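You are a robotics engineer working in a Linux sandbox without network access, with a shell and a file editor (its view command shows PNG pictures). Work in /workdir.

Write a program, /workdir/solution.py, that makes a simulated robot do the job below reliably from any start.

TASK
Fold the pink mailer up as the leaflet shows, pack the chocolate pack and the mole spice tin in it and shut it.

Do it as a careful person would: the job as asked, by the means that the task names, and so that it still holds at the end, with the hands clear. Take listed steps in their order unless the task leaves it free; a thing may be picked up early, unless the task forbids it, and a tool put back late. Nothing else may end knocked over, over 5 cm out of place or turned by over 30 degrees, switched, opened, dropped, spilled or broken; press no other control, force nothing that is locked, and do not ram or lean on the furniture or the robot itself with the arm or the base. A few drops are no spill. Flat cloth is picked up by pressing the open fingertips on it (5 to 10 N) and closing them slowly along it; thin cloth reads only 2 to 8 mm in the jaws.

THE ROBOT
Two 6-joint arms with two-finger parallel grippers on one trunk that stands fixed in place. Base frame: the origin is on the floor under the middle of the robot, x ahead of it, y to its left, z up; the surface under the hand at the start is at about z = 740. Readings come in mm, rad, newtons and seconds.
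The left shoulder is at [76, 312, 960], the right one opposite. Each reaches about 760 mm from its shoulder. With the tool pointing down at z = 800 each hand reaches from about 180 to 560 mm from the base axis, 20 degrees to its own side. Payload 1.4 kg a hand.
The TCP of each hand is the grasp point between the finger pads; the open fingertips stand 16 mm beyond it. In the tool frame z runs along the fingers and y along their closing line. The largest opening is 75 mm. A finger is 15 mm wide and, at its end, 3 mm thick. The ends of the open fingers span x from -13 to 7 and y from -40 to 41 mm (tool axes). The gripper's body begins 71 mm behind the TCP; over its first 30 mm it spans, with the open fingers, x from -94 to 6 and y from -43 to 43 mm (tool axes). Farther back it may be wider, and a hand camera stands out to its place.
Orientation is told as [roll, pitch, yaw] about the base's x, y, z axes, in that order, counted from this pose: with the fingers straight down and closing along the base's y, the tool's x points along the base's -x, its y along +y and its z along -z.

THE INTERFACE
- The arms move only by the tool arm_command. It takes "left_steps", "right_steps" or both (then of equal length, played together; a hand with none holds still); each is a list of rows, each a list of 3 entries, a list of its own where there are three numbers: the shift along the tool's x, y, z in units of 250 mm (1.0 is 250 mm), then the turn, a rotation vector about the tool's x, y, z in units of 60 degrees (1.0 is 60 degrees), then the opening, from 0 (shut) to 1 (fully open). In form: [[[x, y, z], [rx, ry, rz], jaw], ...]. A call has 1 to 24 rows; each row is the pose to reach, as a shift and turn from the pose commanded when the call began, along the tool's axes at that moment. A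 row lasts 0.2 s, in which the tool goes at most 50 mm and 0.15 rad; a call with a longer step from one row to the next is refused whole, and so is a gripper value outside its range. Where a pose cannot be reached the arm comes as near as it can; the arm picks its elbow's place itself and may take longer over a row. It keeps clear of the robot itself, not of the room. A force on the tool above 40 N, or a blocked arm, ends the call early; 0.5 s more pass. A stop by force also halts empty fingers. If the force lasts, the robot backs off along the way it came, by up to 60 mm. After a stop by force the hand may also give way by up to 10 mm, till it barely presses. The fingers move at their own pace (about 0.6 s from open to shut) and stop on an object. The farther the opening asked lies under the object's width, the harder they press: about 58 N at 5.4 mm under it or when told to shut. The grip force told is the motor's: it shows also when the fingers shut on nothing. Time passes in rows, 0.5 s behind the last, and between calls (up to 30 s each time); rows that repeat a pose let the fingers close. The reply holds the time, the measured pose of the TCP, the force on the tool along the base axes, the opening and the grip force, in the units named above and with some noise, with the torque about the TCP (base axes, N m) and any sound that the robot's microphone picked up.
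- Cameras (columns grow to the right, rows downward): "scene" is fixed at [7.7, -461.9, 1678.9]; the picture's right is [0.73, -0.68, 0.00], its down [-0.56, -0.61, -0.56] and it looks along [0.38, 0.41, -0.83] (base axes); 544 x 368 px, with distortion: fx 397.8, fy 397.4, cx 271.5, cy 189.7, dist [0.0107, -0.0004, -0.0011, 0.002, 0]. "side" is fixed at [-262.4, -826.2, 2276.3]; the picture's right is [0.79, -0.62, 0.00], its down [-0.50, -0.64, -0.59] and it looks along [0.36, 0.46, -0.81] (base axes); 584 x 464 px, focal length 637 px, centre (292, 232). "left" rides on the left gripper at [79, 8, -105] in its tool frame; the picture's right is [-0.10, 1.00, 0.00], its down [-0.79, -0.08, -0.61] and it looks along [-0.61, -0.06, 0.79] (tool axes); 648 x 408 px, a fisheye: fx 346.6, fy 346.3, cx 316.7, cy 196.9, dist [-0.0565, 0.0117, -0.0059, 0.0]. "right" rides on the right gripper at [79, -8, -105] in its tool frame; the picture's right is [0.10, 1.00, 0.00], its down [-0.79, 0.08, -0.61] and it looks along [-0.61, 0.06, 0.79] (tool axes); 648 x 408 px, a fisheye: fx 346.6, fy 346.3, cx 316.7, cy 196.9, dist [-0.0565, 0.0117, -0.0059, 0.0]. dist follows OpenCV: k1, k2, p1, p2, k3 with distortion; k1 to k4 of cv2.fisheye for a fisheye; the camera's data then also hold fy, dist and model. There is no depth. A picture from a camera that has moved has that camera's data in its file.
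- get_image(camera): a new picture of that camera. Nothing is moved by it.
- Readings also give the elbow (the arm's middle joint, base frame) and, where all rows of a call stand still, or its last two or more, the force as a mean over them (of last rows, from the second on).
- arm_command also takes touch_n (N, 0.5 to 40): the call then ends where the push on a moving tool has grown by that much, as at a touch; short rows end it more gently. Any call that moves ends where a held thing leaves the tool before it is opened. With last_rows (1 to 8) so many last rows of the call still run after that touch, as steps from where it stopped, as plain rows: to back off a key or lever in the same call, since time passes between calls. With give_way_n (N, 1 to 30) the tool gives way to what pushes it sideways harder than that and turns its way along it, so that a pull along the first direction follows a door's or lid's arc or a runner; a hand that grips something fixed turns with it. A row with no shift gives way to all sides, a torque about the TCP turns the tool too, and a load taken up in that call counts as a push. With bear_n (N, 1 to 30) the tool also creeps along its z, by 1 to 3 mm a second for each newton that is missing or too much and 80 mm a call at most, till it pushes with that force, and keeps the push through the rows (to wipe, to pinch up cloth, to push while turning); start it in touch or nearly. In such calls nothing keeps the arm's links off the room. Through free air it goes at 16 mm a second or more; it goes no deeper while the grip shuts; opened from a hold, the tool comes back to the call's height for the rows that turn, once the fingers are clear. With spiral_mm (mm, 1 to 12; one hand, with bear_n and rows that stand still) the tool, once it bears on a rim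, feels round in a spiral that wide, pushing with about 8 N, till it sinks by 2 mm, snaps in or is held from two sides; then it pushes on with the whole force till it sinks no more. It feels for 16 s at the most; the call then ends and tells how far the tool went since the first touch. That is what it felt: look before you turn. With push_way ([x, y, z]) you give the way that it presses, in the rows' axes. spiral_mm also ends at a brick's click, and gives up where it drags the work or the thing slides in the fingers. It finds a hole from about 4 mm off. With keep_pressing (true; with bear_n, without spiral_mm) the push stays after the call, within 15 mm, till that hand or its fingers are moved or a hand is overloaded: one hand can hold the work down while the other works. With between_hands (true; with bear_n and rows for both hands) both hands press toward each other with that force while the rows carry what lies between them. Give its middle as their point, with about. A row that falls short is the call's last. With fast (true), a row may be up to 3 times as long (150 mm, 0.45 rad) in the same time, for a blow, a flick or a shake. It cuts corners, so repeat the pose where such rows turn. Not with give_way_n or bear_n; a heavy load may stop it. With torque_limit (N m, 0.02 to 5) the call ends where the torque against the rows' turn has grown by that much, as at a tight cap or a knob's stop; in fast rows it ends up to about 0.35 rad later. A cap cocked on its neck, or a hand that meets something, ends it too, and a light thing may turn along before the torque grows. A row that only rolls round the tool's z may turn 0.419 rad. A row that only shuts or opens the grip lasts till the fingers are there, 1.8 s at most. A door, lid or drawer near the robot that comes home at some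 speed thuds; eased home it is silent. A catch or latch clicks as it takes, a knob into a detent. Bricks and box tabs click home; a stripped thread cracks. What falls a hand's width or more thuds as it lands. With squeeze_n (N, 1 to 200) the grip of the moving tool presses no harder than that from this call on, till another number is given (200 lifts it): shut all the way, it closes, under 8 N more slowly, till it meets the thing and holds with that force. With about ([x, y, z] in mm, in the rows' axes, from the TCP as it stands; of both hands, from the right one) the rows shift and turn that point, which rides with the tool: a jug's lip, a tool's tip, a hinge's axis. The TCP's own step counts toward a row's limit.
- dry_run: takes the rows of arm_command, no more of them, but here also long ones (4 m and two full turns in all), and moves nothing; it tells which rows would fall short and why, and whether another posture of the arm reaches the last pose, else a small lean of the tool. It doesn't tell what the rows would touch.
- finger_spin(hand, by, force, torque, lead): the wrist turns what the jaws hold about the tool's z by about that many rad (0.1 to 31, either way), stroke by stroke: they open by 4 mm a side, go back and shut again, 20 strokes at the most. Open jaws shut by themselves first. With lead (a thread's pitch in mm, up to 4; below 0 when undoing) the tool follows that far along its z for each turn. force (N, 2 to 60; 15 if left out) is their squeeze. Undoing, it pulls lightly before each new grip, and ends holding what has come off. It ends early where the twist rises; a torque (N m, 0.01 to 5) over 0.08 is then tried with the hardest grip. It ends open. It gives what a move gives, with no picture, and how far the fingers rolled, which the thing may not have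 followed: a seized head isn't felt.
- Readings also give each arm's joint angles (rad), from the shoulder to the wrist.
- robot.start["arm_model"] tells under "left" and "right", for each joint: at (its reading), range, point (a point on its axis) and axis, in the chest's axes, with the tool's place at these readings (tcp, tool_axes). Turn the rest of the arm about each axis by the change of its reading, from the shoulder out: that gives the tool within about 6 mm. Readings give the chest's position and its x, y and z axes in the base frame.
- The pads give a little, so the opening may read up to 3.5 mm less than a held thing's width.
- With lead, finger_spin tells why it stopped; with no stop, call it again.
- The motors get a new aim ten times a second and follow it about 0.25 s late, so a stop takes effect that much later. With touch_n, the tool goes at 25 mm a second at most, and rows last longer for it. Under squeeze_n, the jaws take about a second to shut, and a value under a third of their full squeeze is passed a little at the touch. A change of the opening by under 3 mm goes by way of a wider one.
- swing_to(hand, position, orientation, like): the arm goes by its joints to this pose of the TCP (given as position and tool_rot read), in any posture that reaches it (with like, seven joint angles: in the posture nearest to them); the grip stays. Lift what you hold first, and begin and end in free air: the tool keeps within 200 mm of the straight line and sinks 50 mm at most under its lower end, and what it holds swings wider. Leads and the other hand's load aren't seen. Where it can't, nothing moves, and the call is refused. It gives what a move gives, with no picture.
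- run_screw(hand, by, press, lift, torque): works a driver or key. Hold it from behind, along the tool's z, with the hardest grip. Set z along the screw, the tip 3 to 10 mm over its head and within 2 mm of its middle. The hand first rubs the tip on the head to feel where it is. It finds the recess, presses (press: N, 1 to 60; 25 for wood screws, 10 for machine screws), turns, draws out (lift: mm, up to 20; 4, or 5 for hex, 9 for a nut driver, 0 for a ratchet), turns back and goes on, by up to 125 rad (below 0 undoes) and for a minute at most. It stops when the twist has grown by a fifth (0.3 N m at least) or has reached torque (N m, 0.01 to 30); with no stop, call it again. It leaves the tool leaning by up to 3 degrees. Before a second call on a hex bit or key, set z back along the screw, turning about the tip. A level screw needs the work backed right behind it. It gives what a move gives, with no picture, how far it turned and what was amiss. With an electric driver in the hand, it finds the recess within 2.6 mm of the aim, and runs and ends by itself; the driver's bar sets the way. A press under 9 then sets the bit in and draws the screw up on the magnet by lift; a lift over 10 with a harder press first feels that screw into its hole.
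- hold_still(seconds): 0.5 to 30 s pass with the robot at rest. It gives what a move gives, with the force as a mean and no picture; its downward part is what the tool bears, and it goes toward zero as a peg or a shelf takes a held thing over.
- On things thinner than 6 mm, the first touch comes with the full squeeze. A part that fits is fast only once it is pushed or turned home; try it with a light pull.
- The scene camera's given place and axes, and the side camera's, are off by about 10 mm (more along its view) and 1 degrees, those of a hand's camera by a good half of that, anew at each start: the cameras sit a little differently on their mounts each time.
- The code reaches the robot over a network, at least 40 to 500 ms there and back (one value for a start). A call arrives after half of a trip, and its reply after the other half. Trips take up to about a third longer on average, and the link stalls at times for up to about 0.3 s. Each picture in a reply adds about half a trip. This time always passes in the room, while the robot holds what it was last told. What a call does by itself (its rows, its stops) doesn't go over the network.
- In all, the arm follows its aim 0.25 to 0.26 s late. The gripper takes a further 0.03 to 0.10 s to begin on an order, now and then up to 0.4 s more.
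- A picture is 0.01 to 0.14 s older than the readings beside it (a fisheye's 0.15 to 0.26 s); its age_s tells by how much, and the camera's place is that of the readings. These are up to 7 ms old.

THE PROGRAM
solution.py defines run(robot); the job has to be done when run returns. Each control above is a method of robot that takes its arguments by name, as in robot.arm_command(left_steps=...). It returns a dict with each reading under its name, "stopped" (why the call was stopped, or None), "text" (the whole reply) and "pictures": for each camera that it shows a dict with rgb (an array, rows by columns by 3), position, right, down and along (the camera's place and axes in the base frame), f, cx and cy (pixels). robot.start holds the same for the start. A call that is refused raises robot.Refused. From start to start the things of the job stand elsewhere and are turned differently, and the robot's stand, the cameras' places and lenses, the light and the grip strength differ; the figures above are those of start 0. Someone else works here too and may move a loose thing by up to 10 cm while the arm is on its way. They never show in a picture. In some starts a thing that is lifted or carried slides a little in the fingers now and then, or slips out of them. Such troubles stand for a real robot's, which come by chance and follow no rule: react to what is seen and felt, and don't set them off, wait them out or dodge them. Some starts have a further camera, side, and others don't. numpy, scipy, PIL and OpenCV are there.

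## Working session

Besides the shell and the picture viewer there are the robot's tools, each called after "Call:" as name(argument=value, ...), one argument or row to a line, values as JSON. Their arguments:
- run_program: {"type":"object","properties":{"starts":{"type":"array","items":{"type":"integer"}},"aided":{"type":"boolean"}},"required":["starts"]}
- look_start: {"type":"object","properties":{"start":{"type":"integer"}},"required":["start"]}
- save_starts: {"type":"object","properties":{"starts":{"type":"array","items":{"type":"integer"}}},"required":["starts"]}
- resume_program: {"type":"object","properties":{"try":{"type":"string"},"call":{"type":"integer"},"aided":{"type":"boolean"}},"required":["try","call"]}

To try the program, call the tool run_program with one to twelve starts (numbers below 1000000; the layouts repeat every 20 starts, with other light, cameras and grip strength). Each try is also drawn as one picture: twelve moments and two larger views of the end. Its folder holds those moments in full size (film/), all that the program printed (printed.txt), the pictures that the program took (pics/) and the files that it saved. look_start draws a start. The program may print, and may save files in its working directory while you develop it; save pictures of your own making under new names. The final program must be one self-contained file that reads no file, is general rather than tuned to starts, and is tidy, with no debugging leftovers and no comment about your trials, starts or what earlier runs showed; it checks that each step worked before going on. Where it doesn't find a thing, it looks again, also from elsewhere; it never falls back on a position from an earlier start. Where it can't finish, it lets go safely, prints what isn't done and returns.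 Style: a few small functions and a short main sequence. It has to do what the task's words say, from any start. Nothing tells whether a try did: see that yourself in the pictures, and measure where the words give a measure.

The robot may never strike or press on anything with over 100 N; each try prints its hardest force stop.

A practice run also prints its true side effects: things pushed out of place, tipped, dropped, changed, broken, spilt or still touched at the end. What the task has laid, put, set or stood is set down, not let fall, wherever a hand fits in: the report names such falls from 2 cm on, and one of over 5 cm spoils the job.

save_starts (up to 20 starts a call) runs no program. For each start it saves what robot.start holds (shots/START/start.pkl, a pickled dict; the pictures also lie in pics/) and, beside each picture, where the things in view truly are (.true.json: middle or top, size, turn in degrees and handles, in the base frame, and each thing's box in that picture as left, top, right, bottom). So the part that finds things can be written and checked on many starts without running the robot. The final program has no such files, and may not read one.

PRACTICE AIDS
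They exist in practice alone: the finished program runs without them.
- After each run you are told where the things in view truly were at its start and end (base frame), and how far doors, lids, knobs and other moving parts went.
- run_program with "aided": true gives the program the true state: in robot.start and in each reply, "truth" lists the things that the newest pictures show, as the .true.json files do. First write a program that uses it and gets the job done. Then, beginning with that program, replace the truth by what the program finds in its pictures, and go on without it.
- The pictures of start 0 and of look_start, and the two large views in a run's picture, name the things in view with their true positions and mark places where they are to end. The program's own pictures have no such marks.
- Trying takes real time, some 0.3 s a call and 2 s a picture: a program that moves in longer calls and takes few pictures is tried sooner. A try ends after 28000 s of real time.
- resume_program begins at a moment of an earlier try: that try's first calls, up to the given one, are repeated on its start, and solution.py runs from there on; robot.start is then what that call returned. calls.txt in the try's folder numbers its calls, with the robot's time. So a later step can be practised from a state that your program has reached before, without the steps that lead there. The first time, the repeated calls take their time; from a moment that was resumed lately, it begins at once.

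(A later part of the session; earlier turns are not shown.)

```bash
cd /workdir; for s in 1 2 7 12; do echo "## $s"; grep -B5 -m1 -E "SETBACK.*fold_ear'" runs/069_start$s/out.txt | grep -v EXTRA | grep -v SETBACK | sed -E 's/ b [-0-9,]+//' | cut -c1-150 | tail -3; done; for s in 1 2 7 9 12 15; do echo "## $s"; grep -B1 CHEAT runs/069_start$s/out.txt | grep SEE | sed -E 's/cpu=[0-9.]+ //' | cut -c1-190 | head -4; done
```

```text
## 1
240 fold_ears>hold: l -6.8,12.9,0.8 e 2,-1,3 r1 F -6,5,27 j0 box=0,-1,-0
241 fold_ears>hold: l -6.6,12.8,1.6 e 2,-1,3 r1 F -6,5,27 j0 
242 fold_ears>fold_ear: r -94.6,112.1,21.4 e 1,-10,-6 r0 F 0,-2,-3 j0 FW=85 BW=69 LWT=0 box=4,0,-1
## 2
235 fold_ears>hold: l -7.6,14.6,1.1 e 3,-3,2 r1 F -5,3,24 j0 box=0,-1,-0
236 fold_ears>hold: l -7.5,14.8,1.0 e 3,-3,3 r1 F -5,4,24 j0 
237 fold_ears>fold_ear: r -92.5,115.2,26.8 e -1,-13,-12 r0 F 0,-2,-3 j0 FW=82 RFE=-14 box=1,-1,-0
## 7
254 fold_ears>hold: l -8.3,13.6,0.6 e 3,-2,3 r1 F -6,5,26 j0 box=0,-1,-0
255 fold_ears>hold: l -8.3,13.5,0.6 e 3,-2,4 r1 F -5,6,26 j0 
256 fold_ears>fold_ear: r -94.7,117.0,27.5 e 1,-15,-12 r1 F 0,-1,-2 j0 FW=83 box=1,-1,-0
## 12
231 fold_ears>hold: l -9.3,13.7,-0.4 e 4,-2,4 r1 F -3,3,23 j0 box=0,1,-0
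232 fold_ears>hold: l -9.3,13.6,-0.4 e 4,-2,4 r1 F -4,3,23 j0 
233 fold_ears>fold_ear: r -92.9,115.7,22.5 e -1,-13,-8 r0 F 1,0,-1 j1 FW=82 RFE=-11 box=1,0,-0
## 1
  SEE q=0.75 at 423.7,3.7,-2.3 err 1.0,1.1,0.0 FW=86 BW=83(-2) LFE=88 LBE=91 LLW=13(+2) LOW=90 LWT=84(-7) LIW=96(+7) RFE=91 RBE=95(-3)
  SEE q=0.11 at 333.4,-1.2,77.4 err 0.6,-10.3,125.8 FW=86 BW=80(-11) lid=7 LFE=89 LBE=90 LLW=7(+17) LOW=90 LWT=90 LIW=88 RFE=91 RBE=100(+3) RLW=-8(-10)
  SEE q=0.12 at 328.4,14.3,68.1 err -6.5,-26.8,151.5 FW=87 BW=94(+3) lid=3(-2) TF=-3(-3) LFE=89 LBE=90 LLW=-10(-3) LOW=90 LWT=90 LIW=89 RFE=91 RBE=95(-2)
  SEE q=0.79 at 332.8,42.2,-82.6 err -2.1,1.1,0.7 FW=88 BW=89(-3) lid=9(+5) TF=-2(-3) LFE=89 LBE=88 LLW=-9(-2) LOW=88(-2) LWT=96(+6) LIW=95(+6) RFE=91 RBE=100(+3)
## 2
  SEE q=0.82 at 432.5,2.1,-3.8 err 0.9,0.7,0.3 FW=86 BW=78 LFE=33(+42) LBE=-6 LLW=11 RFE=-13 RBE=-10 RLW=2(+2) RIW=2(+2)
  SEE q=0.76 at 420.2,-0.0,-2.7 err 0.6,0.4,0.4 FW=87 BW=81(-3) lid=3(+4) LFE=87 LBE=91(+4) LLW=14(+3) LOW=52 LWT=40(-9) LIW=74(+10) RFE=91(+2) RBE=93(-4) RLW=5(+5)
  SEE q=0.66 at 412.7,-32.0,0.3 err 0.7,0.3,0.4 FW=85 BW=81(-2) LFE=87 LBE=89(+2) LLW=11 LOW=51(+38) LWT=45(-7) LIW=61(-3) RFE=89 RBE=97 RLW=2(+2)
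  SEE q=0.69 at 416.5,2.2,-2.0 err -0.1,0.6,0.0 FW=83(+10) BW=81 LFE=88 LBE=91 LLW=11 LOW=12 LWT=52 LIW=62 RFE=91(+2) RBE=96 RLW=3(+3)
## 7
  SEE q=0.58 at 421.4,-0.7,-1.8 err -0.3,-0.3,0.1 FW=76(-13) BW=82(-3) lid=2(+4) TF=-4(-3) LFE=90 LBE=88 LLW=11 LOW=90 LWT=83(-3) LIW=96(+3) RFE=95(-3) RBE=101 RLW=2(+2)
  SEE q=0.75 at 404.2,-38.1,0.0 err 1.0,-1.1,-0.1 FW=88 BW=83 lid=2(+2) LFE=89 LBE=89 LLW=9 LOW=90 LWT=70(-16) LIW=105(+12) RFE=98 RBE=101
  SEE q=0.05 at 355.5,25.0,41.8 err 56.2,-12.5,56.7 FW=90 BW=83 lid=1(-14) TF=0(-6) LFE=90 LBE=89 LLW=8(+11) LOW=88 LWT=86 LIW=93 RFE=98 RBE=100 RLW=-2(+41) ROW=-3(-3)
  SEE q=0.17 at 410.7,-0.8,-8.1 err -26.0,2.8,15.7 FW=98(+8) BW=87(+4) lid=8(-8) LFE=89 LBE=90 LLW=1(+3) LOW=88(-2) LWT=86 LIW=93 RFE=98 RBE=104(+4) RLW=-44(-2) ROW=-3(-3) RWT=2(+2) RIW=2(+2
## 9
  SEE q=0.78 at 424.1,4.0,-2.9 err -0.1,-0.2,-0.9 FW=88 BW=82(-2) lid=2(+3) TF=-3(-3) LFE=91(+2) LBE=91 LLW=13(+2) LOW=89 LWT=84(-6) LIW=96(+7) RFE=89 RBE=85(-3)
## 12
  SEE q=0.74 at 417.4,-0.2,-1.2 err 0.7,0.0,-0.7 FW=86 BW=81(-2) lid=3(+5) TF=-4(-3) LFE=91(+2) LBE=91(+2) LLW=12(+2) LOW=87(-2) LWT=77(-8) LIW=96 RFE=90 RBE=94(-3)
  SEE q=0.75 at 393.2,-38.7,1.5 err 0.8,-0.7,-1.0 FW=86 BW=84 LFE=89 LBE=89 LLW=7 LOW=90 LWT=76(-9) LIW=98(+4) RFE=89 RBE=97
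## 15
```

```bash
cd /workdir; wc -l src/*.py; ls; ls dev
```

```text
  344 src/a_core.py
  321 src/b_vision.py
  218 src/c_cell.py
  120 src/d_moves.py
  221 src/e_folds.py
  116 src/f_things.py
  104 src/z_main.py
 1444 total
__pycache__
build.sh
dev
last.sh
lg.sh
mont.py
pics
prog.py
runs
shots
solution.py
src
start0
sum.sh
__pycache__
bot.py
bot2.py
bot3.py
bot4.py
cal.py
cal0.pkl
clear.py
ed.py
fit005.pkl
fold.py
full.py
geo.py
harness.py
k.py
kin.py
mock.py
mock2.py
offline.py
scan.py
t.py
vis.py
```

```bash
cd /workdir; cat src/a_core.py src/b_vision.py
```

```text
"""Folds the pink mailer, packs the chocolate pack and the spice tin in it and shuts it.

Lengths are in mm, angles in degrees, forces in N. Moves are given in the box's frame: u runs
from the front wall to the lid, v to the left, z up from the table. The hand cameras first
calibrate the arms on the flat blank; after every step they measure the box's place and folds.
"""
import re
from collections import namedtuple

import cv2
import numpy as np
from numpy.linalg import inv, norm
from scipy.ndimage import map_coordinates
from scipy.optimize import least_squares
from scipy.spatial.transform import Rotation

U, V, Z = np.eye(3)
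NONE = np.zeros(3)
TABLE = 740.0
CARD = 3.0


class Setback(Exception):
    """A move or a look went wrong; the step may be tried again."""


class Unfinished(Exception):
    """A step could not be done."""


# ---------------------------------------------------------------- geometry

def vec(*values):
    return np.array(values, float)


def cos(angle):
    return np.cos(np.radians(angle))


def sin(angle):
    return np.sin(np.radians(angle))


def unit(v):
    return v / (norm(v, axis=-1, keepdims=True) + 1e-9)


def rot(turn):
    return cv2.Rodrigues(np.radians(turn))[0]


def turn_of(R):
    return np.degrees(cv2.Rodrigues(R)[0].ravel())


def frame(p, R):
    pose = np.eye(4)
    pose[:3, :3], pose[:3, 3] = R, p
    return pose


def shifted(x):
    return frame(x[:3], rot(x[3:]))


def shift_between(a, b):
    d = inv(a) @ b
    return np.r_[d[:3, 3], turn_of(d[:3, :3])]


def hinged(point, axis, angle):
    R = rot(axis * angle)
    return frame(point - R @ point, R)


def on_table(place):
    return frame((*place[:2], TABLE), rot(place[2] * Z))


def carried(pose, points):
    return points @ pose[:3, :3].T + pose[:3, 3]


FINGERS_DOWN = np.diag([-1.0, 1, -1])


def tool(heading, lean, roll=90, forward=0):
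    """Fingers that lean from straight down toward a heading, and then toward +u by forward.
    They close sideways at roll 0 and one above the other at roll 90."""
    return rot(-forward * V) @ rot(heading * Z) @ rot(-lean * V) @ rot(roll * Z) @ FINGERS_DOWN


# ---------------------------------------------------------------- arms

JOINTS = [0, 1, 3, 4, 5, 6]
STIFFNESS = np.radians([200, 300, 400, 30, 20, 10])  # N m a degree
FLEX = vec(0, 0.05, 0, 0.75, 0.6, 0)  # degrees a N m that the readings do not show
MASSES = vec(0, 1.5, 1, 0.45, 0.4, 0.7)
ERROR_SPREAD = np.repeat([1.5, 8, 1.5, 2.5, 1], [6, 3, 3, 3, 3])  # joints, base, tool
TIP = vec(3, 0, 17)


def read_pose(reply, name):
    roll, pitch, yaw = np.degrees(reply[name + "_tool_rot"])
    R = rot(yaw * Z) @ rot(pitch * V) @ rot(roll * U) @ FINGERS_DOWN
    return frame(reply[name + "_position"], R)


def told_camera(data):
    axes = np.transpose([data["right"], data["down"], data["along"]])
    return frame(data["position"], rot(turn_of(axes)))


class Arm:
    """An arm's kinematics as it is read, and the errors that lie between that and the truth."""

    def __init__(self, start, name):
        model, chest = start["arm_model"][name], vec(*start["chest position"])
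        at, limits, points, axes = (np.array(model[key])[JOINTS] for key in ("at", "range", "point", "axis"))
        self.home, self.limits = np.degrees(at), np.degrees(limits).T
        self.points, self.axes = points + chest, unit(axes)
        R = FINGERS_DOWN @ rot(turn_of(FINGERS_DOWN @ np.transpose(model["tool_axes"])))
        self.home_pose = frame(chest + model["tcp"], R)
        self.told_mount = inv(read_pose(start, name)) @ told_camera(start["pictures"][name])
        self.mount = self.told_mount
        self.errors = np.zeros(18)

    def chain(self, q):
        """The tool's pose, and a point and the direction of every joint's axis."""
        pose, points, axes = np.eye(4), [], []
        for point, axis, angle in zip(self.points, self.axes, q - self.home):
            points.append(carried(pose, point))
            axes.append(pose[:3, :3] @ axis)
            pose = pose @ hinged(point, axis, angle)
        return pose @ self.home_pose, np.array(points), np.array(axes)

    def solve(self, pose, q):
        for _ in range(40):
            now, points, axes = self.chain(q)
            miss = np.r_[(pose - now)[:3, 3] / 200, np.radians(turn_of(pose[:3, :3] @ now[:3, :3].T))]
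            if norm(miss) < 1e-4:
                return q
            J = np.c_[np.cross(axes, now[:3, 3] - points) / 200, axes].T
            step = np.linalg.solve(J.T @ J + 1e-4 * np.eye(6), J.T @ miss)
            q = q + np.degrees(step) * min(1, 0.4 / np.abs(step).max())
        raise Setback("a pose is out of reach")

    def sag(self, q):
        pose, p, axes = self.chain(q)
        centres = np.array([p[0], (p[1] + p[2]) / 2, (p[2] + p[3]) / 2, p[4], p[5], carried(pose, vec(-44, 0, -110))])
        moments = [MASSES[j:] @ (centres[j:] - p[j]) for j in range(6)]
        return FLEX * 9.81e-3 * (np.cross(moments, -Z) * axes).sum(1)

    def error_frames(self, errors):
        pivot = frame(self.points[0], np.eye(3))
        return pivot @ shifted(errors[6:12]) @ inv(pivot), shifted(errors[12:])

    def true_pose(self, q, errors=None, sag=None):
        errors = self.errors if errors is None else errors
        base, end = self.error_frames(errors)
        return base @ self.chain(q + errors[:6] + (self.sag(q) if sag is None else sag))[0] @ end

    def joints_for(self, pose, near):
        """The readings at which the tool truly stands at the pose."""
        base, end = self.error_frames(self.errors)
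        q = self.solve(inv(base) @ pose @ inv(end), near + self.errors[:6]) - self.errors[:6]
        return q - self.sag(q - self.sag(q))

    def margin(self, q):
        return min((q - self.limits[0]).min(), (self.limits[1] - q).min())

    def lead_for(self, q, point, push):
        """How far the soft joints' aims must lead for a point of the tool to push like that."""
        pose, points, axes = self.chain(q)
        return np.cross(axes, carried(pose, point) - points) @ push / 1000 / STIFFNESS


Row = namedtuple("Row", "q jaw push point")
Aim = namedtuple("Aim", "p R jaw push")


class Hand:
    """A hand whose fingertip is steered in the box's frame. For the right hand that frame is
    mirrored, so that the same numbers serve both sides."""

    def __init__(self, cell, name):
        self.cell, self.name = cell, name
        self.arm = Arm(cell.reply, name)
        self.mirror = np.diag([1.0, 1 if name == "left" else -1, 1, 1])
        self.sent = None  # the joint aims and the opening that were last commanded
        self.level = 0.0  # how much higher than it was seen this hand feels the table
        self.stay()

    def stay(self):
        """Drops all plans and corrections, and aims at where the hand is."""
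        self.rows = []
        self.last = Row(self.joints(), np.clip(self.opening(), 0, 75), NONE, TIP)
        self.sent_trim = self.loosen().trim

    def halt(self):
        """Like stay, but keeps the grip."""
        jaw = self.last.jaw
        self.stay()
        self.last = self.last._replace(jaw=jaw)

    def loosen(self):
        self.bias = NONE
        self.finger = 0  # the fingertip that is steered: +1, -1, or 0 for their middle
        self.share = 0  # the part of the other hand's level push that this hand holds against
        return self.relax()

    @property
    def other(self):
        return self.cell.right if self is self.cell.left else self.cell.left

    def opening(self):
        return self.cell.reply[self.name + "_opening"]

    def joints(self, pose=None):
        reply = self.cell.reply
        pose = read_pose(reply, self.name) if pose is None else pose
        return self.arm.solve(pose, np.degrees(reply[self.name + "_joint angles"])[JOINTS])

    def frame_at(self, place):
        return frame(self.level * Z, np.eye(3)) @ on_table(place) @ self.mirror

    def box_frame(self):
        return self.frame_at(self.cell.box.place)

    def placed(self, place, p, R):
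        """A pose that is given from another place on the table, in the box's frame."""
        pose = inv(self.box_frame()) @ self.frame_at(place)
        return carried(pose, vec(*p)), pose[:3, :3] @ R

    def tip(self, jaw):
        return TIP + self.finger * jaw / 2 * V

    def local(self, q, jaw):
        pose = inv(self.box_frame()) @ self.arm.true_pose(q) @ self.mirror
        return carried(pose, self.tip(jaw)), pose[:3, :3]

    def joints_for(self, p, R, jaw, near):
        return self.arm.joints_for(self.box_frame() @ frame(p - R @ self.tip(jaw), R) @ self.mirror, near)

    def at(self):
        return self.local(self.joints(), self.opening())[0]

    def aim(self):
        p, R = self.local(self.last.q, self.last.jaw)
        return Aim(p - self.bias, R, self.last.jaw, self.last.push @ self.box_frame()[:3, :3])

    def to(self, p=None, R=None, jaw=None, push=None, step=35, turn=7):
        """Plans a straight move in rows of at most step mm and turn degrees. The fingertip then
        pushes with push; what is left out stays as it is."""
        a = self.aim()
        b = Aim(*(old if new is None else np.array(new, float) for old, new in zip(a, (p, R, jaw, push))))
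        swivel, effort = turn_of(a.R.T @ b.R), norm(b.push - a.push)
        count = int(max(norm(b.p - a.p) / step, norm(swivel) / turn + effort / 14, effort / 5)) + 1
        for t in np.linspace(0, 1, count + 1)[1:]:
            jaw = a.jaw + t * (b.jaw - a.jaw)
            q = self.joints_for(a.p + t * (b.p - a.p) + self.bias, a.R @ rot(t * swivel), jaw, self.last.q)
            if self.arm.margin(q) < -8:
                raise Setback("a pose is out of reach")
            push = self.box_frame()[:3, :3] @ (a.push + t * (b.push - a.push))
            self.last = Row(q, jaw, push, self.mirror[:3, :3] @ self.tip(jaw))
            self.rows.append(self.last)
        return self

    def glide(self, p, R, jaw):
        """Plans a move through free air in which the joints turn evenly."""
        start, q = self.last, self.joints_for(vec(*p), R, jaw, self.arm.home)
        for t in np.linspace(0, 1, int(np.abs(q - start.q).max() / 5) + 2)[1:]:
            self.last = Row(start.q + t * (q - start.q), start.jaw + t * (jaw - start.jaw), NONE, TIP)
            self.rows.append(self.last)
        return self

    def by(self, shift, **options):
        return self.to(self.aim().p + shift, **options)

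    def aside(self):
        return self.to(*self.placed((340, 0, 0), (-20, 290, 190), tool(-90, 10)), jaw=0)

    def wait(self, rows):
        self.rows += [self.last] * rows
        return self

    def go(self, chunk=None, **options):
        """Runs the planned moves; with chunk, so many rows at a time, correcting in between."""
        rows, self.rows = self.rows, []
        for i in range(0, len(rows), chunk or len(rows)):
            self.rows = rows[i:i + (chunk or len(rows))]
            self.last = self.rows[-1]
            self.cell.play(**options)
            if chunk:
                self.correct()
        return self

    def correct(self):
        """Leans the joints' aims against whatever keeps them from their goal."""
        most = vec(12, 12, 9, 3, 3, 1.5) / STIFFNESS
        self.trim = np.clip(self.trim + 0.7 * (self.last.q - self.joints()), -most, most)

    def relax(self):
        self.trim = np.zeros(6)
        return self

    def shift_aim(self, shift):
        """Plans to keep the goal but to aim beside it from now on."""
        p = self.aim().p
        self.bias = self.bias + shift
        return self.to(p)

    def bear(self):
        """Plans to rise or sink by as much as the downward push is felt to be off."""
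        excess = self.cell.reply[self.name + "_wrist_force"][2] + self.last.push[2] - 2
        return self.shift_aim(np.clip(excess / 4.5, -2.5, 2.5) * Z)

    def settle(self, p, within, step=3):
        """Goes to p in free air, against the joints' friction."""
        self.to(p, step=step).go()
        for _ in range(4):
            miss = p - self.at()
            miss *= np.abs(miss) > within
            if not miss.any():
                break
            self.shift_aim(np.clip(miss, -4, 4)).go()
        return self

    def commands(self, rows, others):
        """The joint aims and openings that make the rows come true."""
        for i, (row, other) in enumerate(zip(rows, others)):
            push = row.push - self.share * other.push * vec(1, 1, 0)
            trim = self.sent_trim + (self.trim - self.sent_trim) * min(1, (i + 1) / min(len(rows), 3))
            q = row.q + self.arm.lead_for(row.q, row.point, push) + trim
            yield np.r_[np.clip(q, self.arm.limits[0] + 1.5, self.arm.limits[1] - 1.5), row.jaw]
        self.sent_trim = self.trim

    def shift(self, a, b):
        return shift_between(self.arm.chain(a[:6])[0], self.arm.chain(b[:6])[0])

    def step_to(self, command):
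        d = self.shift(self.sent, command)
        return [list(d[:3] / 250), list(d[3:] / 60), float(np.clip(command[6] / 75, 0, 1))]


# ---------------------------------------------------------------- the mailer

class Panel:
    """A panel of the flat blank. Its corners run anticlockwise; its first side is its crease."""

    def __init__(self, parent, corners):
        self.parent, self.corners = parent, np.array(corners, float)
        ends = np.c_[self.corners, np.full(len(corners), CARD / 2)]
        self.pivot, self.axis = ends[0], unit(ends[1] - ends[0])
        points, ways = [], []
        for a, b in zip(ends, np.roll(ends, -1, 0)):
            count = int(norm(b - a) / 7) + 2
            points += list(np.linspace(a, b, count))
            ways += [unit(b - a)] * count
        self.points, self.ways = np.array(points), np.array(ways)

    def mirrored(self, parent, signs):
        return Panel(parent, np.roll(self.corners[::-1], 2, 0) * signs)

    def holds(self, point):
        return cv2.pointPolygonTest(self.corners.astype(np.float32), tuple(point[:2]), False) >= 0


def blank():
    ear = Panel("back", [(54.5, 85), (112, 85), (110, 108), (96, 132), (56, 132)])
    panels = {
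        "base": Panel(None, [(-51.5, -88.2), (51.5, -88.2), (51.5, 88.2), (-51.5, 88.2)]),
        "front": Panel("base", [(-51.5, -85), (-51.5, 85), (-113.8, 85), (-113.8, -85)]),
        "back": Panel("base", [(51.5, 85), (51.5, -85), (114.7, -85), (114.7, 85)]),
        "lid": Panel("back", [(114.7, 76.7), (114.7, -76.7), (214.3, -76.7), (214.3, 76.7)]),
        "flap": Panel("lid", [(214.3, 72.4), (214.3, -72.4), (252, -72.4), (265, -66), (271.2, -53),
                              (271.2, 53), (265, 66), (252, 72.4)]),
    }
    left = {
        "front ear": ear.mirrored("front", (-1, 1)),
        "back ear": ear,
        "wing": Panel("lid", [(117, 76.7), (208, 76.7), (188.6, 131), (159, 131), (141, 118), (129, 107), (120, 92)]),
        "outer": Panel("base", [(-52.8, 88.2), (52.8, 88.2), (52.8, 151.3), (-52.8, 151.3)]),
        "rim": Panel("left outer", [(-52.8, 151.3), (52.8, 151.3), (52.8, 158.1), (-52.8, 158.1)]),
        "inner": Panel("left rim", [(-48.6, 158.1), (48.6, 158.1), (45.6, 218.5), (-45.6, 218.5)]),
    }
    for name, panel in left.items():
        panels["left " + name] = panel
        panels["right " + name] = panel.mirrored(panel.parent.replace("left", "right"), (1, -1))
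    for panel in panels.values():
        beyond = panel.points + 0.8 * np.cross(panel.ways, Z)
        panel.cut = np.array([not any(p.holds(point) for p in panels.values()) for point in beyond])
    return panels


PANELS = blank()
INDEX = {name: 3 + i for i, name in enumerate(PANELS)}
OWNER = np.concatenate([[i] * len(panel.points) for i, panel in enumerate(PANELS.values())])
POINTS, WAYS, CUT = (np.concatenate([getattr(p, key) for p in PANELS.values()]) for key in ("points", "ways", "cut"))


class Box:
    """The mailer's place on the table (x, y, yaw) and the angle of every crease."""

    def __init__(self, state):
        self.state = np.array(state, float)
        self.place = self.state[:3]

    def __getitem__(self, name):
        return self.state[INDEX[name]]

    def folded(self, angles):
        box = Box(self.state)
        box.state[[INDEX[name] for name in angles]] = list(angles.values())
        return box

    def frames(self):
        """Where each panel has gone from the flat blank, in the box's frame."""
        poses = {"base": np.eye(4)}
        for name, panel in list(PANELS.items())[1:]:
            poses[name] = poses[panel.parent] @ hinged(panel.pivot, panel.axis, self[name])
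        return poses

    def seen_from(self, camera):
        """The outlines' points, their directions and half the card's thickness, in a camera's frame."""
        poses = (inv(camera) @ on_table(self.place) @ np.array(list(self.frames().values())))[OWNER]
        R = poses[:, :3, :3]
        points = np.einsum("nij,nj->ni", R, POINTS) + poses[:, :3, 3]
        return points, np.einsum("nij,nj->ni", R, WAYS), R[:, :, 2] * CARD / 2


def flat_box(place):
    return Box(np.r_[place, np.zeros(len(PANELS))])


# ---------------------------------------------------------------- pictures

def sample(image, pixels, outside=0.0):
    return map_coordinates(image, [pixels[..., 1], pixels[..., 0]], order=1, cval=outside)


def disc(size):
    return cv2.getStructuringElement(cv2.MORPH_ELLIPSE, (size, size))


class Picture:
    """A picture from a hand's fisheye camera, split into pink card, cut edges and the rest."""

    def __init__(self, hand, data):
        self.hand, self.jaw = hand, hand.opening()
        self.q = hand.joints(told_camera(data) @ inv(hand.arm.told_mount))
        self.focus, self.centre, self.dist = vec(data["f"], data["fy"]), vec(data["cx"], data["cy"]), data["dist"]
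        self.rgb = cv2.GaussianBlur(data["rgb"].astype(np.float32), (0, 0), 0.7)
        self.locate()
        self.table = self.table_colour()
        tint = self.table / self.table.mean()
        self.colour = self.rgb / tint
        g = self.colour[..., 1]
        r, b = (np.where(self.rgb[..., i] > 250, np.maximum(self.colour[..., i], g), self.colour[..., i]) for i in (0, 2))
        total = r + g + b + 30
        room = np.clip(255 / tint[0] - g, 0, None) + np.clip(255 / tint[2] - g, 0, 0.035 * g)
        self.magenta = (r - 2 * g + b) * np.clip(0.13 * total / (room + 0.5), 1, 12)  # over-exposed card is paler
        self.pink = np.clip(self.magenta / (0.11 * total), 0, 1)
        dark, white = total < 0.55 * self.table.sum() + 30, (room < 3) | (self.rgb[..., 1] > 245)
        hidden = (dark | white | (r - 2 * g + b > 0.3 * total)).astype(np.uint8)
        self.clear = 1.0 - cv2.dilate(cv2.morphologyEx(hidden, cv2.MORPH_OPEN, disc(9)), disc(5)).astype(np.float32)
        filled = cv2.morphologyEx(self.pink, cv2.MORPH_CLOSE, disc(11))
        self.face_gain = (filled - 0.5) * self.clear
        self.cut_gain = (0.2 * filled + 2 * (filled - self.pink)) * self.clear

    def locate(self):
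        self.pose = self.hand.arm.true_pose(self.q) @ self.hand.arm.mount

    def table_colour(self):
        """The grey table as this camera shows it, from the least pink of the bright pixels that look at it."""
        pixels = np.mgrid[4:self.rgb.shape[1]:8, 4:self.rgb.shape[0]:8].reshape(2, -1).T
        x, y = self.on_plane(pixels, TABLE).T
        colours = self.rgb[pixels[:, 1], pixels[:, 0]]
        colours = colours[(np.abs(x - 440) < 190) & (np.abs(y - 35) < 290) & (colours.min(1) > 85) & (colours.max(1) < 245)]
        if len(colours) < 60:
            return np.full(3, 150, np.float32)
        magenta = colours @ vec(1, -2, 1) / colours.mean(1)
        return np.median(colours[np.abs(magenta - np.quantile(magenta, 0.12, method="nearest")) < 0.05], 0)

    def stretch(self, angle):
        return 1 + np.polyval([*self.dist[::-1], 0], np.minimum(angle, 1.2) ** 2)

    def project(self, points):
        side = np.hypot(points[..., 0], points[..., 1]) + 1e-9
        angle = np.arctan2(side, points[..., 2])
        return points[..., :2] * (angle * self.stretch(angle) / side)[..., None] * self.focus + self.centre

    def on_plane(self, pixels, z):
        """Where pixels look at a level plane."""
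        flat = (pixels - self.centre) / self.focus
        angle = radius = norm(flat, axis=1)
        for _ in range(6):
            angle = radius / self.stretch(angle)
        rays = np.c_[unit(flat) * np.sin(angle)[:, None], np.cos(angle)] @ self.pose[:3, :3].T
        return self.pose[:2, 3] + rays[:, :2] * (z - self.pose[2, 3]) / np.minimum(rays[:, 2:], -1e-3)

    def render(self, points, half):
        """Paints the panels from far to near: their number on their faces, 255 on their cut edges."""
        toward = -np.sign((points * half).sum(1))[:, None] * half
        near, far = (np.int32(self.project(p) * 4) for p in (points + toward, points - toward * CUT[:, None]))
        depth = norm(points, axis=1)
        parts = [np.flatnonzero(OWNER == i) for i in range(len(PANELS))]
        labels = np.zeros(self.pink.shape, np.uint8)
        for part in sorted(parts, key=lambda part: -depth[part].max()):
            cv2.fillPoly(labels, [far[part]], 255, shift=2)
            cv2.fillPoly(labels, [near[part]], int(OWNER[part[0]]) + 1, shift=2)
        return labels, toward

    def agreement(self, box):
        """How well a box explains the picture, and the most that it could."""
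        points, _, half = box.seen_from(self.pose)
        labels = self.render(points, half)[0]
        faces, cuts = cv2.inRange(labels, 1, 254), cv2.inRange(labels, 255, 255)
        return sum(cv2.mean(gain, mask)[0] * cv2.countNonZero(mask)
                   for gain, mask in ((self.face_gain, faces), (self.cut_gain, cuts)))

    def edges(self, image, pixels, normals, reach):
        """Looks along the normals for the nearest strong fall in an image: its place and its height."""
        steps = np.arange(-reach - 1.5, reach + 1.6, 0.5)
        line = sample(image, pixels[:, None] + normals[:, None] * steps[:, None], np.nan)
        fall, steps = np.nan_to_num(line[:, :-4] - line[:, 4:]), steps[2:-2]
        rows = np.arange(len(fall))
        best = (fall * np.exp(-0.5 * (steps / reach) ** 2))[:, 1:-1].argmax(1) + 1
        before, peak, after = (fall[rows, best + k] for k in (-1, 0, 1))
        along = steps[best] + np.clip(0.25 * (before - after) / np.minimum(before - 2 * peak + after, -1e-6), -0.5, 0.5)
        return pixels + normals * along[:, None], peak

    def normals(self, points, ways):
        pixels = self.project(points)
        return pixels, unit(self.project(points + ways) - pixels)[:, ::-1] * vec(1, -1)

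    def match(self, box, camera, reach):
        """Pairs the outline points where pink should end with where it does end."""
        points, ways, half = box.seen_from(camera)
        labels, toward = self.render(points, half)
        pixels, normals = self.normals(points + toward, ways)
        sides = [map_coordinates(labels, (pixels + k * normals).T[::-1], order=0) for k in (-1.5, 1.5)]
        own, bare = [side == OWNER + 1 for side in sides], [side % 255 == 0 for side in sides]
        outward = 1.0 * (own[0] & bare[1]) - (own[1] & bare[0])
        used = np.flatnonzero(outward * (sample(self.clear, pixels) > 0.99))
        normals = normals[used] * outward[used, None]
        found, height = self.edges(self.magenta, pixels[used], normals, reach)
        beyond = np.minimum(*(sample(self.pink, found + k * normals) for k in (1.5, 3)))
        good = (height > 8) & (beyond < 0.7) & (sample(self.clear, found) > 0.99)
        face = np.sign((toward * half).sum(1))[used, None]
        return used[good], face[good], found[good], normals[good], len(used)


def robust(errors, scale):
    return np.sign(errors) * scale * np.sqrt(np.log1p((errors / scale) ** 2))


def search(pictures, box, names, widest=32, finest=2):
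    """Shifts the box and swings the named creases, in ever finer steps, to explain the pictures best."""
    def score(state):
        if np.abs(state[3:] - 60).max() > 95:
            return -np.inf
        return sum(picture.agreement(Box(state)) for picture in pictures) - np.abs(state - box.state)[3:].sum()

    state, best = box.state, score(box.state)
    moves = np.eye(len(state))[[0, 1, 2] + [INDEX[name] for name in names]]
    moves[2] /= 2
    for size in widest / 2.0 ** np.arange(np.log2(widest / finest) + 1):
        for _ in range(5):
            before = best
            for move in moves:
                for trial in (state + size * move, state - size * move):
                    value = score(trial)
                    if value > best + 2:
                        state, best = trial, value
                        break
            if best == before:
                break
    return best, Box(state)


def refine(pictures, box, spread, camera_spread, reaches=(8, 4, 3)):
    """Fits the box and the cameras' poses to the edges, as far as the spreads let them move.
    Also gives the share of the expected edges that were found where they belong."""
    spreads = np.r_[spread, np.tile(np.repeat(camera_spread, 3), len(pictures))]
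    free = np.flatnonzero(spreads)

    def unpack(x):
        change = np.zeros(len(spreads))
        change[free] = x * spreads[free]
        shifts = change[len(spread):].reshape(-1, 6)
        return Box(box.state + change[:len(spread)]), [p.pose @ shifted(s) for p, s in zip(pictures, shifts)]

    def misses(x):
        trial, cameras = unpack(x)
        for picture, camera, (used, face, found, normals, _) in zip(pictures, cameras, matches):
            points, _, half = trial.seen_from(camera)
            yield ((picture.project(points[used] + face * half[used]) - found) * normals).sum(1)

    x = np.zeros(len(free))
    for reach in reaches:
        trial, cameras = unpack(x)
        matches = [picture.match(trial, camera, reach) for picture, camera in zip(pictures, cameras)]
        x = least_squares(lambda x: np.r_[robust(np.concatenate(list(misses(x))), reach / 4), x], x, max_nfev=5).x
    hits = sum((np.abs(miss) < 1.5).sum() for miss in misses(x))
    return *unpack(x), hits / max(40, sum(match[-1] for match in matches))


def finger_outline(jaw):
    """Points on the edges of the fingers' flat faces, and the way out from them, in the tool's frame."""
    z = np.r_[np.arange(12, -11, -2.0), np.arange(-18, -49, -3.0)]
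    slope = np.where(z > -13, 0.166, 0.404)
    y = jaw / 2 + np.where(z > -13, 2.27 + (12 - z) * slope, 8.68 - (18 + z) * slope)
    points = np.r_[np.c_[np.full(len(z), 7), y, z], [(7, jaw / 2 + 0.8, 15)] * 4]
    out = np.r_[unit(V + np.outer(slope, Z)), [Z] * 4]
    return np.r_[points, points * (1, -1, 1)], np.r_[out, out * (1, -1, 1)]


def fit_mount(pictures, told):
    """Where the camera sits on the gripper, from where it sees the fingers."""
    def misses(x):
        view = inv(told @ shifted(x))
        return np.concatenate([((picture.project(carried(view, points)) - found) * normals).sum(1)
                               for picture, points, found, normals in matches])

    x, spread = np.zeros(6), vec(20, 20, 20, 1, 0.4, 1)
    for reach in (22, 12, 5, 4):
        view, matches = inv(told @ shifted(x)), []
        for picture in pictures:
            points, out = finger_outline(picture.jaw)
            seen, out = carried(view, points), out @ view[:3, :3].T
            pixels, normals = picture.normals(seen, np.cross(out, view[:3, 0]))
            normals *= np.sign(((picture.project(seen + out) - pixels) * normals).sum(1))[:, None]
            found, height = picture.edges(-picture.rgb[..., 0], pixels, normals, reach)
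            matches.append((picture, points[height > 20], found[height > 20], normals[height > 20]))
        x = least_squares(lambda x: np.r_[robust(misses(x), max(0.5, reach / 8)), x / spread], x).x
    return told @ shifted(x)


Thing = namedtuple("Thing", "name side length width hues spot")
HEIGHT = 20
CHOCOLATE = Thing("chocolate pack", "left", 85, 48, (0.45, 0.9), (555, 312))
TIN = Thing("spice tin", "right", 55, 55, (-0.2, 0.3), (545, -255))


def find_thing(picture, thing, floor=0):
    """Where a thing stands at the height floor: its middle and the heading of its length, or None."""
    r, g, b = cv2.split(picture.colour)
    warmth, hue = (r - b) / (r + g + b + 30), (g - b) / np.maximum(r - b, 1)
    own = (warmth > 0.24) & (hue > thing.hues[0]) & (hue < thing.hues[1])
    mask = cv2.morphologyEx(np.uint8((warmth > 0.16) & (hue < thing.hues[1])), cv2.MORPH_CLOSE, disc(3))
    best, place = 22, None
    for contour in cv2.findContours(mask, cv2.RETR_EXTERNAL, cv2.CHAIN_APPROX_NONE)[0]:
        pixels = contour[:, 0]
        if len(pixels) < 30 or own[cv2.fillPoly(0 * mask, [pixels], 1) > 0].mean() < 0.1:
            continue
        low, high = (cv2.convexHull(np.float32(picture.on_plane(pixels, TABLE + floor + z))) for z in (0, HEIGHT))
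        area, footprint = cv2.intersectConvexConvex(low, high)  # what the outline covers both at its foot and its top
        if area > 0.55 * thing.length * thing.width:
            (x, y), sides, heading = cv2.minAreaRect(footprint)
            miss = abs(max(sides) - thing.length) + abs(min(sides) - thing.width)
            if miss < best and 150 < x < 780 and abs(y) < 600:
                best, place = miss, vec(x, y, heading + 90 * (sides[1] > sides[0]))
    return place
```

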